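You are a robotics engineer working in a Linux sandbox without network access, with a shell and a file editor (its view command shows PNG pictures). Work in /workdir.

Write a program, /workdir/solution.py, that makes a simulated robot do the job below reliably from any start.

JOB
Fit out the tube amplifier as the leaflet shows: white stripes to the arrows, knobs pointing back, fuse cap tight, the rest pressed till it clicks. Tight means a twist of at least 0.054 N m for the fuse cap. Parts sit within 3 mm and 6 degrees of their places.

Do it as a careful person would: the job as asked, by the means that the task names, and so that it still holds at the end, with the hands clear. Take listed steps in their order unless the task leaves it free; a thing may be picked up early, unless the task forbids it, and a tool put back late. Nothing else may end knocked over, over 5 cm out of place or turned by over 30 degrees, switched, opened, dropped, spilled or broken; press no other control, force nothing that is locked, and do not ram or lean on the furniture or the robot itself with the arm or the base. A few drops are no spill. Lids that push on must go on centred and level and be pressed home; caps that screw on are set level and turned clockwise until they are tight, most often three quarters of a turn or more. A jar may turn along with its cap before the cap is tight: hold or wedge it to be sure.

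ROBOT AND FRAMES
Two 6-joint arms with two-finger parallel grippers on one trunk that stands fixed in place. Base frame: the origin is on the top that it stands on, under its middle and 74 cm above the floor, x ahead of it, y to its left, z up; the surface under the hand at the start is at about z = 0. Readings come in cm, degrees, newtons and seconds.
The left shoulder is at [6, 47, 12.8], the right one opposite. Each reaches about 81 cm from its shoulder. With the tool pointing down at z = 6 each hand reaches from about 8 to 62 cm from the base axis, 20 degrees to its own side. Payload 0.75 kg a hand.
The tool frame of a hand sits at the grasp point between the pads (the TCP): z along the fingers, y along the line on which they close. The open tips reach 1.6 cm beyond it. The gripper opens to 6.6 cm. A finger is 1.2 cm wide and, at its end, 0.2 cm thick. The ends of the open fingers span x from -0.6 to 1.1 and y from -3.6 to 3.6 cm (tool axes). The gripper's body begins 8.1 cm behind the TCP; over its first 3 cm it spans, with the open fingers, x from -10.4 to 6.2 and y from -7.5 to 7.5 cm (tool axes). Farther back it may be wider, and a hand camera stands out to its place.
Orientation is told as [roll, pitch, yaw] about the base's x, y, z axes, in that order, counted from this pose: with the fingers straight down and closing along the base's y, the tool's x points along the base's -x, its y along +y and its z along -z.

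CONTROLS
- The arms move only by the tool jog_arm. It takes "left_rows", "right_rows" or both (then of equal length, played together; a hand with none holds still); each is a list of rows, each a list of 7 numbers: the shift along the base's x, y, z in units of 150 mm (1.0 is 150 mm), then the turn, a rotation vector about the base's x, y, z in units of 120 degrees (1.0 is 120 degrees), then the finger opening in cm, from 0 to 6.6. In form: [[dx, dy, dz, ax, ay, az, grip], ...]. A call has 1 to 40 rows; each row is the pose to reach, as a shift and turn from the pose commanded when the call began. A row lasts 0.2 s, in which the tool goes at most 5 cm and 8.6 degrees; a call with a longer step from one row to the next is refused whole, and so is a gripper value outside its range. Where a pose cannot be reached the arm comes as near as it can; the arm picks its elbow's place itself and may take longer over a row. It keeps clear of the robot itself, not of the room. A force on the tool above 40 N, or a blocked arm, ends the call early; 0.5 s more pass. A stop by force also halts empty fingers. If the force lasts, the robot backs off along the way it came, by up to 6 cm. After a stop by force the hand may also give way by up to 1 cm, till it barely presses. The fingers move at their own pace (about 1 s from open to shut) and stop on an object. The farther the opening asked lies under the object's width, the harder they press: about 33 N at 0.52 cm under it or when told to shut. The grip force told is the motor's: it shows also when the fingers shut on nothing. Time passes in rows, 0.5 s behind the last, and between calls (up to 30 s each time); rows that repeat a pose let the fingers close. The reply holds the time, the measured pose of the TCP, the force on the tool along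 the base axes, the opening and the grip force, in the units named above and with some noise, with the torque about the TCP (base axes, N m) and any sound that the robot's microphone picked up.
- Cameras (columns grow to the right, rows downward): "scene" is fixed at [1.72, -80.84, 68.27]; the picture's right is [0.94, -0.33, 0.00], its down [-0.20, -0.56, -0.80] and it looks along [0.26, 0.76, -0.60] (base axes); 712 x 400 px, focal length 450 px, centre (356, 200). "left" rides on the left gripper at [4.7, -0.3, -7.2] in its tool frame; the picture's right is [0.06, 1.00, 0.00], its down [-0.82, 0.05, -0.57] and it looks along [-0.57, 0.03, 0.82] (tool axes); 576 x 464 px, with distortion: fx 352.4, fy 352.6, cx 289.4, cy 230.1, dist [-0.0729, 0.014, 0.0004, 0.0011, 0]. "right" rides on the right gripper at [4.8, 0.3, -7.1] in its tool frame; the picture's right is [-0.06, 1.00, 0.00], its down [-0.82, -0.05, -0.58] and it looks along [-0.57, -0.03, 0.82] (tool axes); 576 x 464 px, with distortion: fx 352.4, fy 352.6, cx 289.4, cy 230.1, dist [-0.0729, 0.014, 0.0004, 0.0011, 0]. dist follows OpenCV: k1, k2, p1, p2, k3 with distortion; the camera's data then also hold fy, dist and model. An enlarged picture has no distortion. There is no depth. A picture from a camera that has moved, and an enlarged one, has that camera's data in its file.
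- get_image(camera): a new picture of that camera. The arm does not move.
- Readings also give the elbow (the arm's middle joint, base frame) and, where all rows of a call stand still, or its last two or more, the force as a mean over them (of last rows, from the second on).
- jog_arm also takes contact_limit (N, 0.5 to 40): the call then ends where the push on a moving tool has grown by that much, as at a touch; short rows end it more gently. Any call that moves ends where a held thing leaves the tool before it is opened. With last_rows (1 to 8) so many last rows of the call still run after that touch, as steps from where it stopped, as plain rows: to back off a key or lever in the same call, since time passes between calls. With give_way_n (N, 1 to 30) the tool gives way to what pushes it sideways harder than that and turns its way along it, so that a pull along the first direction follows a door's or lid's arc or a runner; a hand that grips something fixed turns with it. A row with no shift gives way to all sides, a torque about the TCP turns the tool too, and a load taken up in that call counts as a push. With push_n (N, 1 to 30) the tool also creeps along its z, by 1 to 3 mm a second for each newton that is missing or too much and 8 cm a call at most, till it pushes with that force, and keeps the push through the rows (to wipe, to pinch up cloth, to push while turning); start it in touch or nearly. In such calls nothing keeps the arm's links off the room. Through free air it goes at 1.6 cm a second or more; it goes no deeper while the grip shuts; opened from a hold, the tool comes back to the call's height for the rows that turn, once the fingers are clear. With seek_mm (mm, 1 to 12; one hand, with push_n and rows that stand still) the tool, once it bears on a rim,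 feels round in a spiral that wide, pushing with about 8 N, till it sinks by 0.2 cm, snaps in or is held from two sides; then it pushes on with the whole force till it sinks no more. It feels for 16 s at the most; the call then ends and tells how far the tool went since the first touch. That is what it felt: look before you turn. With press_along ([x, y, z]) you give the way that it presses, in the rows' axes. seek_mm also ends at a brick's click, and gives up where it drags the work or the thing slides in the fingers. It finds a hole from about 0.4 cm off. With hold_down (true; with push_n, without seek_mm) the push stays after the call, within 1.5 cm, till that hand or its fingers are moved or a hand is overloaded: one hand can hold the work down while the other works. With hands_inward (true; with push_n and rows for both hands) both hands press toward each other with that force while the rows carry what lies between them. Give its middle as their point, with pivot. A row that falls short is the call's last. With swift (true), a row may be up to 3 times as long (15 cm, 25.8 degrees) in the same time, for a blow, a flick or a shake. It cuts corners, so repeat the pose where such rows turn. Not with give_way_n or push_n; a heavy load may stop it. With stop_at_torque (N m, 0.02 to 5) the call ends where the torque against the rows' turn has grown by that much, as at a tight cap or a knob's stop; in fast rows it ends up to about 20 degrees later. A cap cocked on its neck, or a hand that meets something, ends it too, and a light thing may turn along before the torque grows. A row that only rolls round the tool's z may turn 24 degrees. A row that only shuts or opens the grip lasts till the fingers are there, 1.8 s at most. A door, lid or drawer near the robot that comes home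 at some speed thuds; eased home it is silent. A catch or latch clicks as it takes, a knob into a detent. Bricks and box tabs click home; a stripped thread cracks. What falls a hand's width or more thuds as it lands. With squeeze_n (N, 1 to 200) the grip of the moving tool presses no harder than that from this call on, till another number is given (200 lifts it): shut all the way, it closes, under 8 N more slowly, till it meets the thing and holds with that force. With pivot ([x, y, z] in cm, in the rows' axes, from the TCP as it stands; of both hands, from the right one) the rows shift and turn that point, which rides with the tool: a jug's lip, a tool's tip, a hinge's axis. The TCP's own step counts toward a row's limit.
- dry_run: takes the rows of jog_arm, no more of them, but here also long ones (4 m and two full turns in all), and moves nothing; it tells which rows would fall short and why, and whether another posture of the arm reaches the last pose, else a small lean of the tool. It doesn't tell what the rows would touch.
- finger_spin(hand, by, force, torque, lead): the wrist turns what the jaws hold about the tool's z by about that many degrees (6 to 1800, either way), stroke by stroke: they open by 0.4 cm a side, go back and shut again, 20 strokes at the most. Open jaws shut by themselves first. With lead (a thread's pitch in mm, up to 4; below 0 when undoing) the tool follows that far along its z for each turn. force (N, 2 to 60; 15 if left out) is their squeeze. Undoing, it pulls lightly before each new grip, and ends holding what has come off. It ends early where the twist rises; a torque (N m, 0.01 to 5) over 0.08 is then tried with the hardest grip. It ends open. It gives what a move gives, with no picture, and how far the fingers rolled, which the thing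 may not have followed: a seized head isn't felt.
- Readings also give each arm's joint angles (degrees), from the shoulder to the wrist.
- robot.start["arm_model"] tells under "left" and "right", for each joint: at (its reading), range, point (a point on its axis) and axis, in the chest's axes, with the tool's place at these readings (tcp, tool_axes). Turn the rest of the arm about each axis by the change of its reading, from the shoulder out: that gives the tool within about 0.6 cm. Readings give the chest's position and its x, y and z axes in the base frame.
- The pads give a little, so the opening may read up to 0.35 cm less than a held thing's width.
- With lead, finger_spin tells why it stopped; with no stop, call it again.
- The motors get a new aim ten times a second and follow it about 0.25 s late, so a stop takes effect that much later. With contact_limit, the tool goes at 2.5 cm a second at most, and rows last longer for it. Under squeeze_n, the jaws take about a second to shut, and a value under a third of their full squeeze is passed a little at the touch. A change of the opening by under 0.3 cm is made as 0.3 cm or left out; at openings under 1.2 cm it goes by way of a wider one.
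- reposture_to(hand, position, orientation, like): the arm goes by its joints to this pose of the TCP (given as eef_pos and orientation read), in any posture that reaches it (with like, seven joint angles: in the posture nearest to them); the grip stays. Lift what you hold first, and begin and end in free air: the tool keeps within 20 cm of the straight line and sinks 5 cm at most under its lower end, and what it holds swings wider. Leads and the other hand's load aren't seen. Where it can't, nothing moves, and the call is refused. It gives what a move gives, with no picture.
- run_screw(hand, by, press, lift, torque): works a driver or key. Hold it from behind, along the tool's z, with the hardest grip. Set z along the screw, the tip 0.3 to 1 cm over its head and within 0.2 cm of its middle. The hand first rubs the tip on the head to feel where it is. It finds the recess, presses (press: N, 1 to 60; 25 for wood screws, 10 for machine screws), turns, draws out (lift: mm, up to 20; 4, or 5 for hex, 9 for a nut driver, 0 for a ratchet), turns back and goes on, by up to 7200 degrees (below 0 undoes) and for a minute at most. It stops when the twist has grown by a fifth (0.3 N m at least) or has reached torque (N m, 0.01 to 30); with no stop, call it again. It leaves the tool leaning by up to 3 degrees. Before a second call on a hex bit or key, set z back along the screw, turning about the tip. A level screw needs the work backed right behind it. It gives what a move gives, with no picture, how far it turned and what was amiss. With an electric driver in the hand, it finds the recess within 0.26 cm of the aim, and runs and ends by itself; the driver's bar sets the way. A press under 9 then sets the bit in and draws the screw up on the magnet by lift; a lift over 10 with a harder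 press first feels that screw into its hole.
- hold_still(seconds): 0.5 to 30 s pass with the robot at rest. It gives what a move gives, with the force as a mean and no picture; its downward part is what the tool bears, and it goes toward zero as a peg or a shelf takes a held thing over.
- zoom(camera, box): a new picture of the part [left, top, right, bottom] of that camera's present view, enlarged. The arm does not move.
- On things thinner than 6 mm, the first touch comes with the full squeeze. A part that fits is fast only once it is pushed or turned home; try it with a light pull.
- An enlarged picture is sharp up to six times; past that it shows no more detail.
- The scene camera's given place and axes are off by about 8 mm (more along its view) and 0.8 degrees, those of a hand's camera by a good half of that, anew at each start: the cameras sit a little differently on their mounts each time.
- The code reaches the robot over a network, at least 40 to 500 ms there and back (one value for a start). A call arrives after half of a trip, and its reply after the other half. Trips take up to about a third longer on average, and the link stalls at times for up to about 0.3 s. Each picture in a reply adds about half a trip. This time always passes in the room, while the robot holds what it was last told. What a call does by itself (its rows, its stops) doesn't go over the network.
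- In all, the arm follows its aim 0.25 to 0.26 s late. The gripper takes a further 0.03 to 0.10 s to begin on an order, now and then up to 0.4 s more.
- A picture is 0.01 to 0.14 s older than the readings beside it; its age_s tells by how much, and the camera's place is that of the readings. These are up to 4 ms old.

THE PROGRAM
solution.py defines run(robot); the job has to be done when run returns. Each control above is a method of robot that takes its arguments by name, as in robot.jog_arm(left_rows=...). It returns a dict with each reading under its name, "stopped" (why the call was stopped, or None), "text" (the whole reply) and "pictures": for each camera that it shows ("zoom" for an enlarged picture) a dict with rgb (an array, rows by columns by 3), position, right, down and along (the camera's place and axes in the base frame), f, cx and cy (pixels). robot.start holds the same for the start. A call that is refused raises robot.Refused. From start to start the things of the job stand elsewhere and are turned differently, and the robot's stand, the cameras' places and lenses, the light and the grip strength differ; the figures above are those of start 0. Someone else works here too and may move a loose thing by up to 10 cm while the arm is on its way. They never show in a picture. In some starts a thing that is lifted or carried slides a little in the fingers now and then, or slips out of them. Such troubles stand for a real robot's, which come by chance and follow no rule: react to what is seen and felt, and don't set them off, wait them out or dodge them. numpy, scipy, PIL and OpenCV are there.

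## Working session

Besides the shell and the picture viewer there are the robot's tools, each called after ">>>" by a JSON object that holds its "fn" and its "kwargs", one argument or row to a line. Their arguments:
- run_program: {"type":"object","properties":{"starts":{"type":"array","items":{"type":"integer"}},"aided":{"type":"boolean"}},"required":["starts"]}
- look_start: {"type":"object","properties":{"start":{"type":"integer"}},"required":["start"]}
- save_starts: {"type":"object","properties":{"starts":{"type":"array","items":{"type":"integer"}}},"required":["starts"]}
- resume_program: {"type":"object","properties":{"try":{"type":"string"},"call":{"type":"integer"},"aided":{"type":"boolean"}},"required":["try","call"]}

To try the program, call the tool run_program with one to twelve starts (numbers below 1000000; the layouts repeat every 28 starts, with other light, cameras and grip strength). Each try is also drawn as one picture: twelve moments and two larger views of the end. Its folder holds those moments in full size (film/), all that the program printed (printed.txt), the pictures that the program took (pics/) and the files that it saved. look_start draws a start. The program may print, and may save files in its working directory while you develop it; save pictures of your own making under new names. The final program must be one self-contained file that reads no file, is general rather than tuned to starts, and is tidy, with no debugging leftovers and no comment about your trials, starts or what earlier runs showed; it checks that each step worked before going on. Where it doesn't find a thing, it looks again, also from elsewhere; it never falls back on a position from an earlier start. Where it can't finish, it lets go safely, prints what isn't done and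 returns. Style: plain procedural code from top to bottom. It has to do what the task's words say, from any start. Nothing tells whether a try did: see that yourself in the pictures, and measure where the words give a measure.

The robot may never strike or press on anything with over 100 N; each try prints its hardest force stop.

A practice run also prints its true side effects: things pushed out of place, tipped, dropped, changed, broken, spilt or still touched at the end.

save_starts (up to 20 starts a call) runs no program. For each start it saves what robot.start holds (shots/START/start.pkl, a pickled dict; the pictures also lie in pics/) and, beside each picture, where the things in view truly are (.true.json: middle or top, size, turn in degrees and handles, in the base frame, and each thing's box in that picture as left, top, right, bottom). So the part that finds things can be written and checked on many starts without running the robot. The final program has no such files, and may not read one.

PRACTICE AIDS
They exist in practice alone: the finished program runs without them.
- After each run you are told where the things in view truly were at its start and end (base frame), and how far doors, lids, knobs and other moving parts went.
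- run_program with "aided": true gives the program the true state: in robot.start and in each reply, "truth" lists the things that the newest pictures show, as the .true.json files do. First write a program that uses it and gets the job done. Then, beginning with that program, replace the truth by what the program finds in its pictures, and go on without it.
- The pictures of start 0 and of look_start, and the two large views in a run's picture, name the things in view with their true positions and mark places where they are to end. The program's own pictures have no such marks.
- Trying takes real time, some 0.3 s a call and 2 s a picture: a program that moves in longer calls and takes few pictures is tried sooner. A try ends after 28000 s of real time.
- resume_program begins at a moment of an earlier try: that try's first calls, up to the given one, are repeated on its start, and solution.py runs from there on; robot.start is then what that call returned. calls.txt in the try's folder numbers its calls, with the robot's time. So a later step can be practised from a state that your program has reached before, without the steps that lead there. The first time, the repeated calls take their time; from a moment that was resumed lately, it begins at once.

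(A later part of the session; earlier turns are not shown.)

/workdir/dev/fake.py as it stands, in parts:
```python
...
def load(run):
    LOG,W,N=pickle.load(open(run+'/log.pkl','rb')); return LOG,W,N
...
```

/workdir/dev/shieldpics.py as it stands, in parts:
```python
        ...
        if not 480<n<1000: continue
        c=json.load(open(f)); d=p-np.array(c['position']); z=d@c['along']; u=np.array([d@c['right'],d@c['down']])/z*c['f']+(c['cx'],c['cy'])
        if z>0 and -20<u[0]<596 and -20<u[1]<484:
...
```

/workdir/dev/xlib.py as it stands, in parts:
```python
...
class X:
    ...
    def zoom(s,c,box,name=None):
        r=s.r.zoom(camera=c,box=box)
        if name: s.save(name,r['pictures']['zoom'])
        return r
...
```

View /workdir/view/fuse68.png

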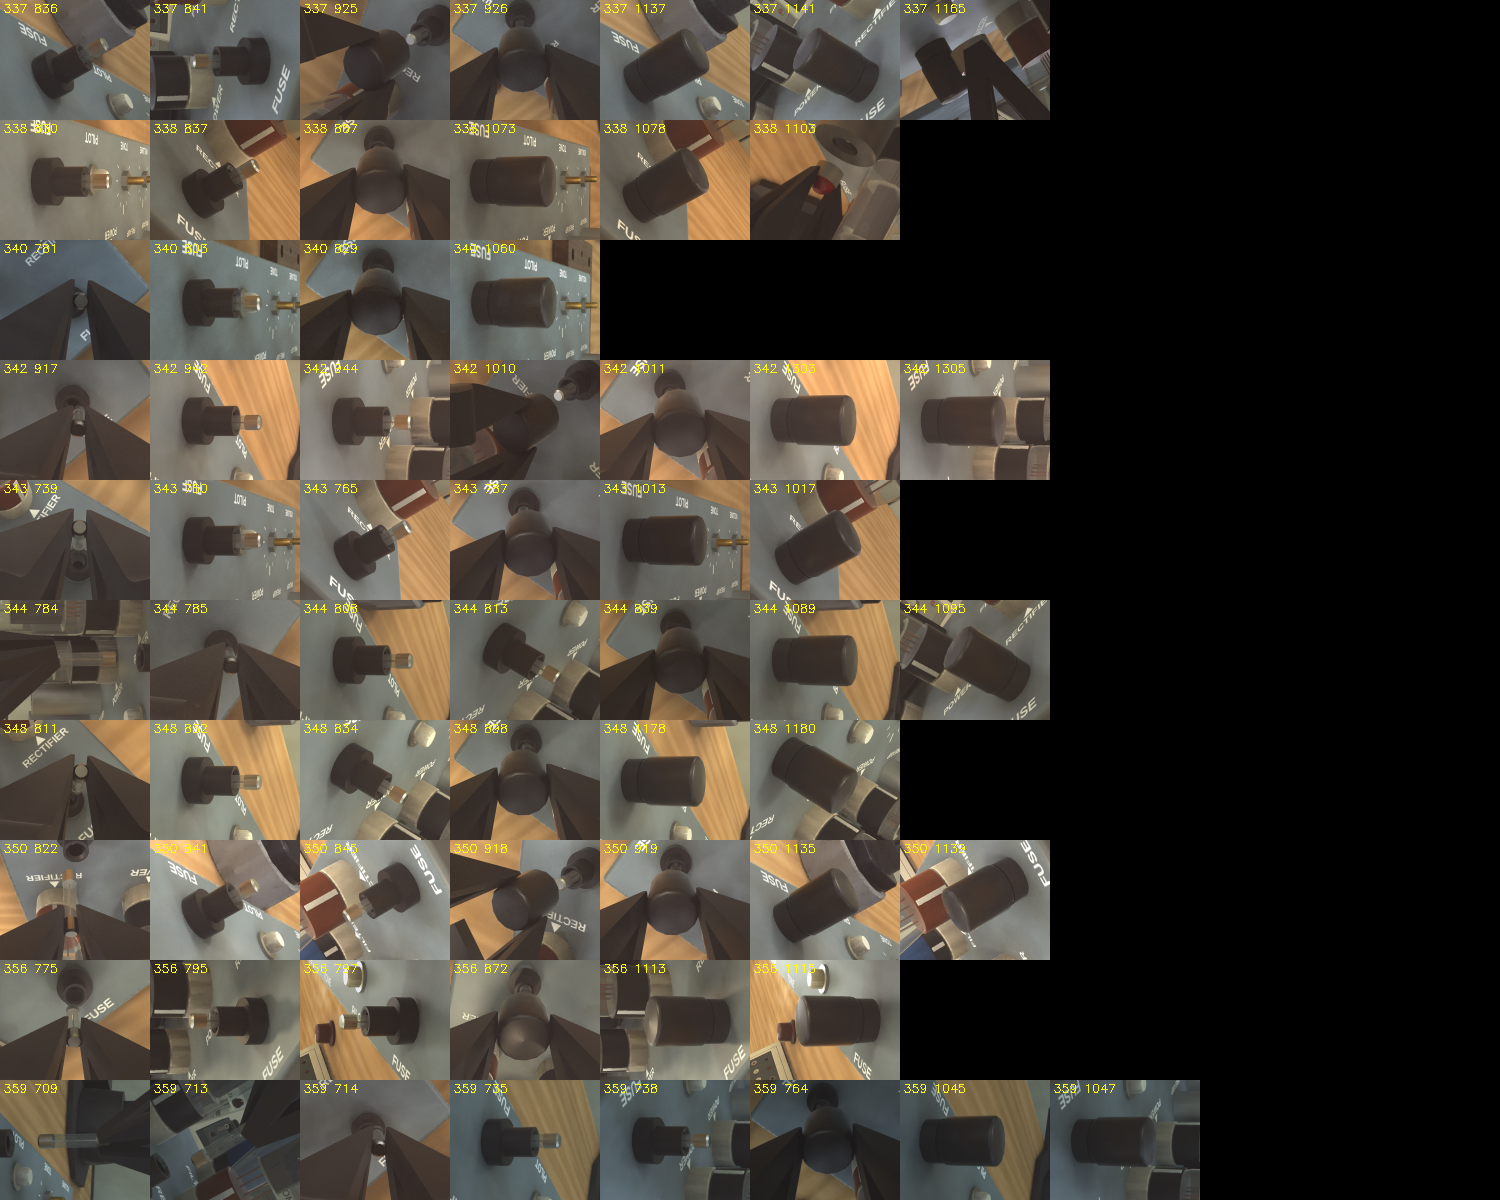

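View /workdir/view/pre68b.png

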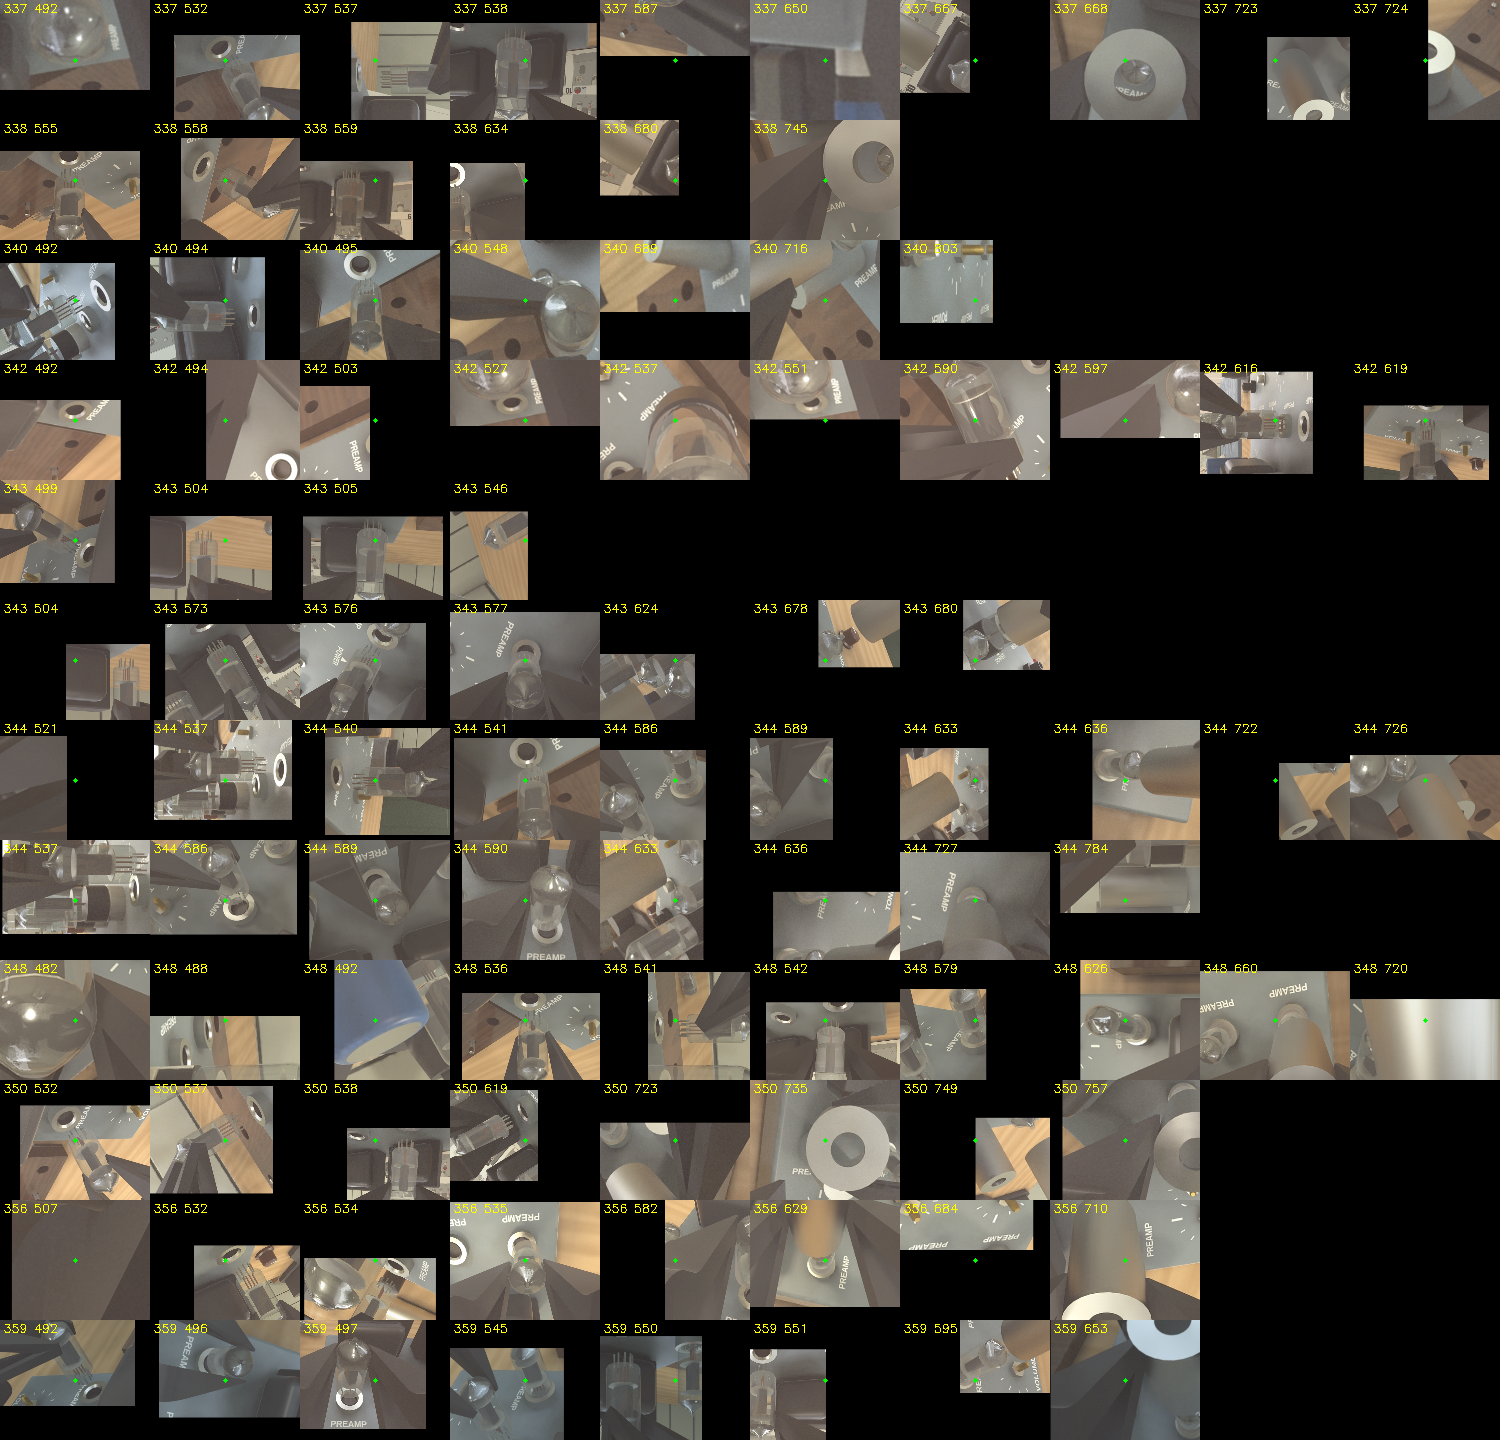

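View /workdir/view/knob68.png

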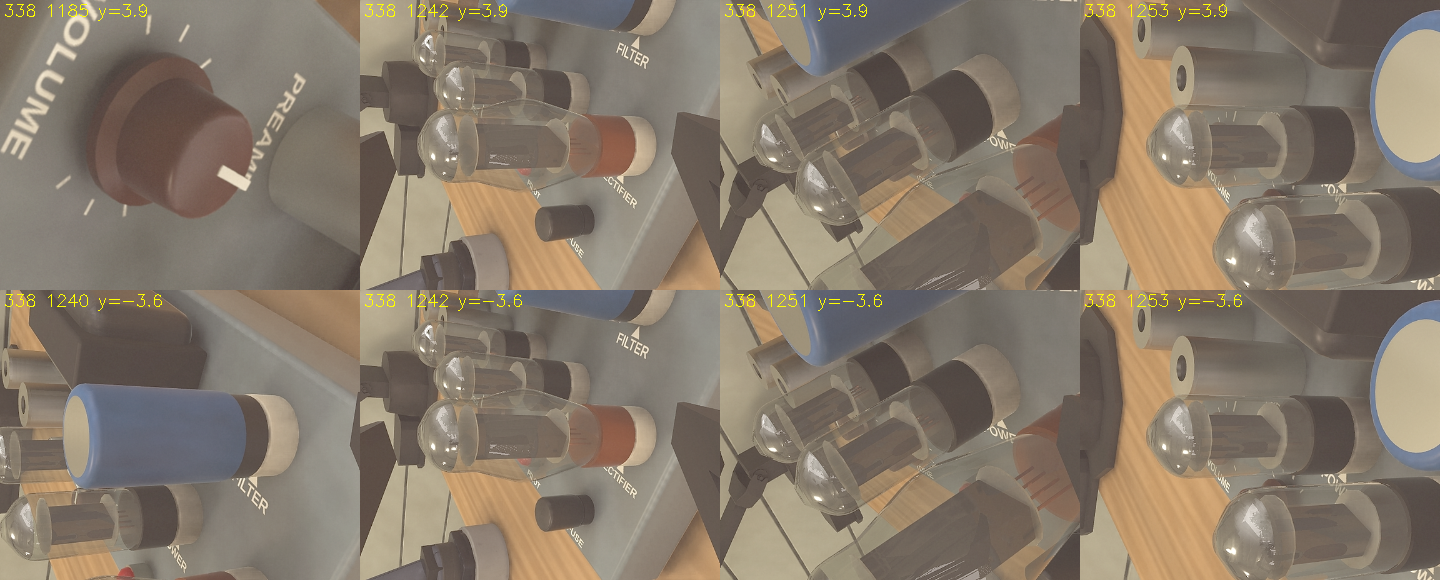

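```bash
cd /workdir && OMP_NUM_THREADS=1 timeout 100 python3 - <<'EOF'
import glob,json,cv2,numpy as np
num=lambda f:int(f.split('/')[-1].split('_')[0])
def top_view(f,p,half,w):
    c=json.load(open(f)); im=cv2.imread(f[:-4]+'png'); g=np.linspace(half,-half,w); Y,X=np.meshgrid(g,g)
    d=np.dstack([X+p[0],Y+p[1],0*X+p[2]])-c['position']; z=d@c['along']
    return np.uint8(255*(cv2.remap(im,np.float32(d@c['right']/z*c['f']+c['cx']),np.float32(d@c['down']/z*c['f']+c['cy']),cv2.INTER_CUBIC)/255.)**.7)
row=[]
for f in sorted(glob.glob('runs/068_start338/pics/*zoom.json'),key=num):
    if 1180<=num(f)<=1190:
        for z in (5.5,7.55):
            o=top_view(f,(24.77,3.9,z),4,360)
            for k in range(0,360,45): cv2.line(o,(k,0),(k,359),(0,160,0),1); cv2.line(o,(0,k),(359,k),(0,160,0),1)
            row.append(cv2.putText(o,f'{num(f)} z={z}',(3,16),0,.55,(0,255,255),1))
row=row[-4:]; rows=[np.hstack(row+[np.zeros((360,360,3),np.uint8)]*(4-len(row)))]
w=180
for s,p,lo,hi in (('340',(34.5,11.4,9),500,700),('342',(27.3,14.8,9),622,860),('350',(20.4,3.7,9),540,760)):
    I=[]
    for f in sorted(glob.glob(f'runs/068_start{s}/pics/*.json'),key=num):
        c=json.load(open(f))
        if not lo<num(f)<hi or 'position' not in c: continue
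        d=np.array(p)-c['position']; z=d@c['along']; u=np.array([d@c['right'],d@c['down']])/z*c['f']+(c['cx'],c['cy']); im=cv2.imread(f[:-4]+'png')
        if z>0 and -70<u[0]<im.shape[1]+70 and -70<u[1]<im.shape[0]+70:
            k=w/(10*c['f']/z); o=cv2.warpAffine(im,np.array([[k,0,w/2-k*u[0]],[0,k,w/2-k*u[1]]]),(w,w),flags=cv2.INTER_CUBIC)
            I.append(cv2.putText(np.uint8(255*(o/255.)**.7),f'{s} {num(f)}',(3,12),0,.4,(0,255,255),1))
    I=I[:8]; rows.append(np.hstack(I+[np.zeros((w,w,3),np.uint8)]*(8-len(I))))
ends=[cv2.resize(cv2.imread(sorted(glob.glob(f'runs/068_start{s}/film/*.png'))[-1]),(480,300),interpolation=cv2.INTER_AREA) for s in (340,342,350)]
cv2.imwrite('view/chk68.png',np.vstack(rows+[np.hstack(ends)]))
EOF
```

```text
(no output)
```

View /workdir/view/chk68.png

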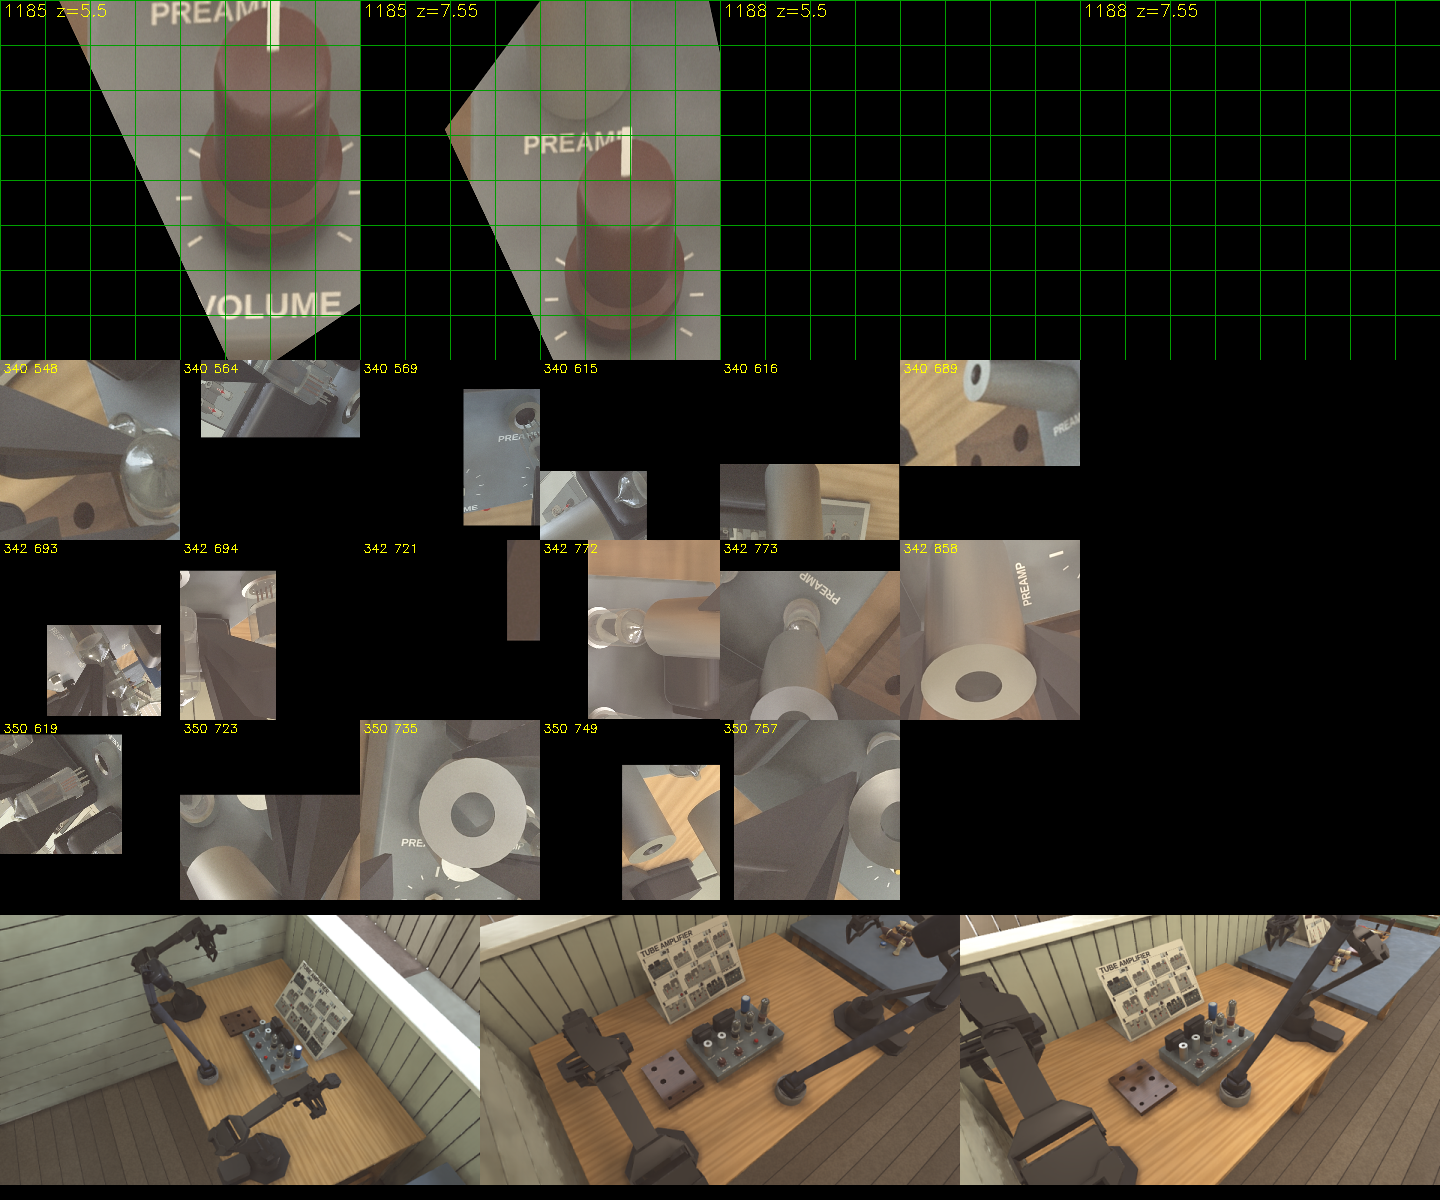

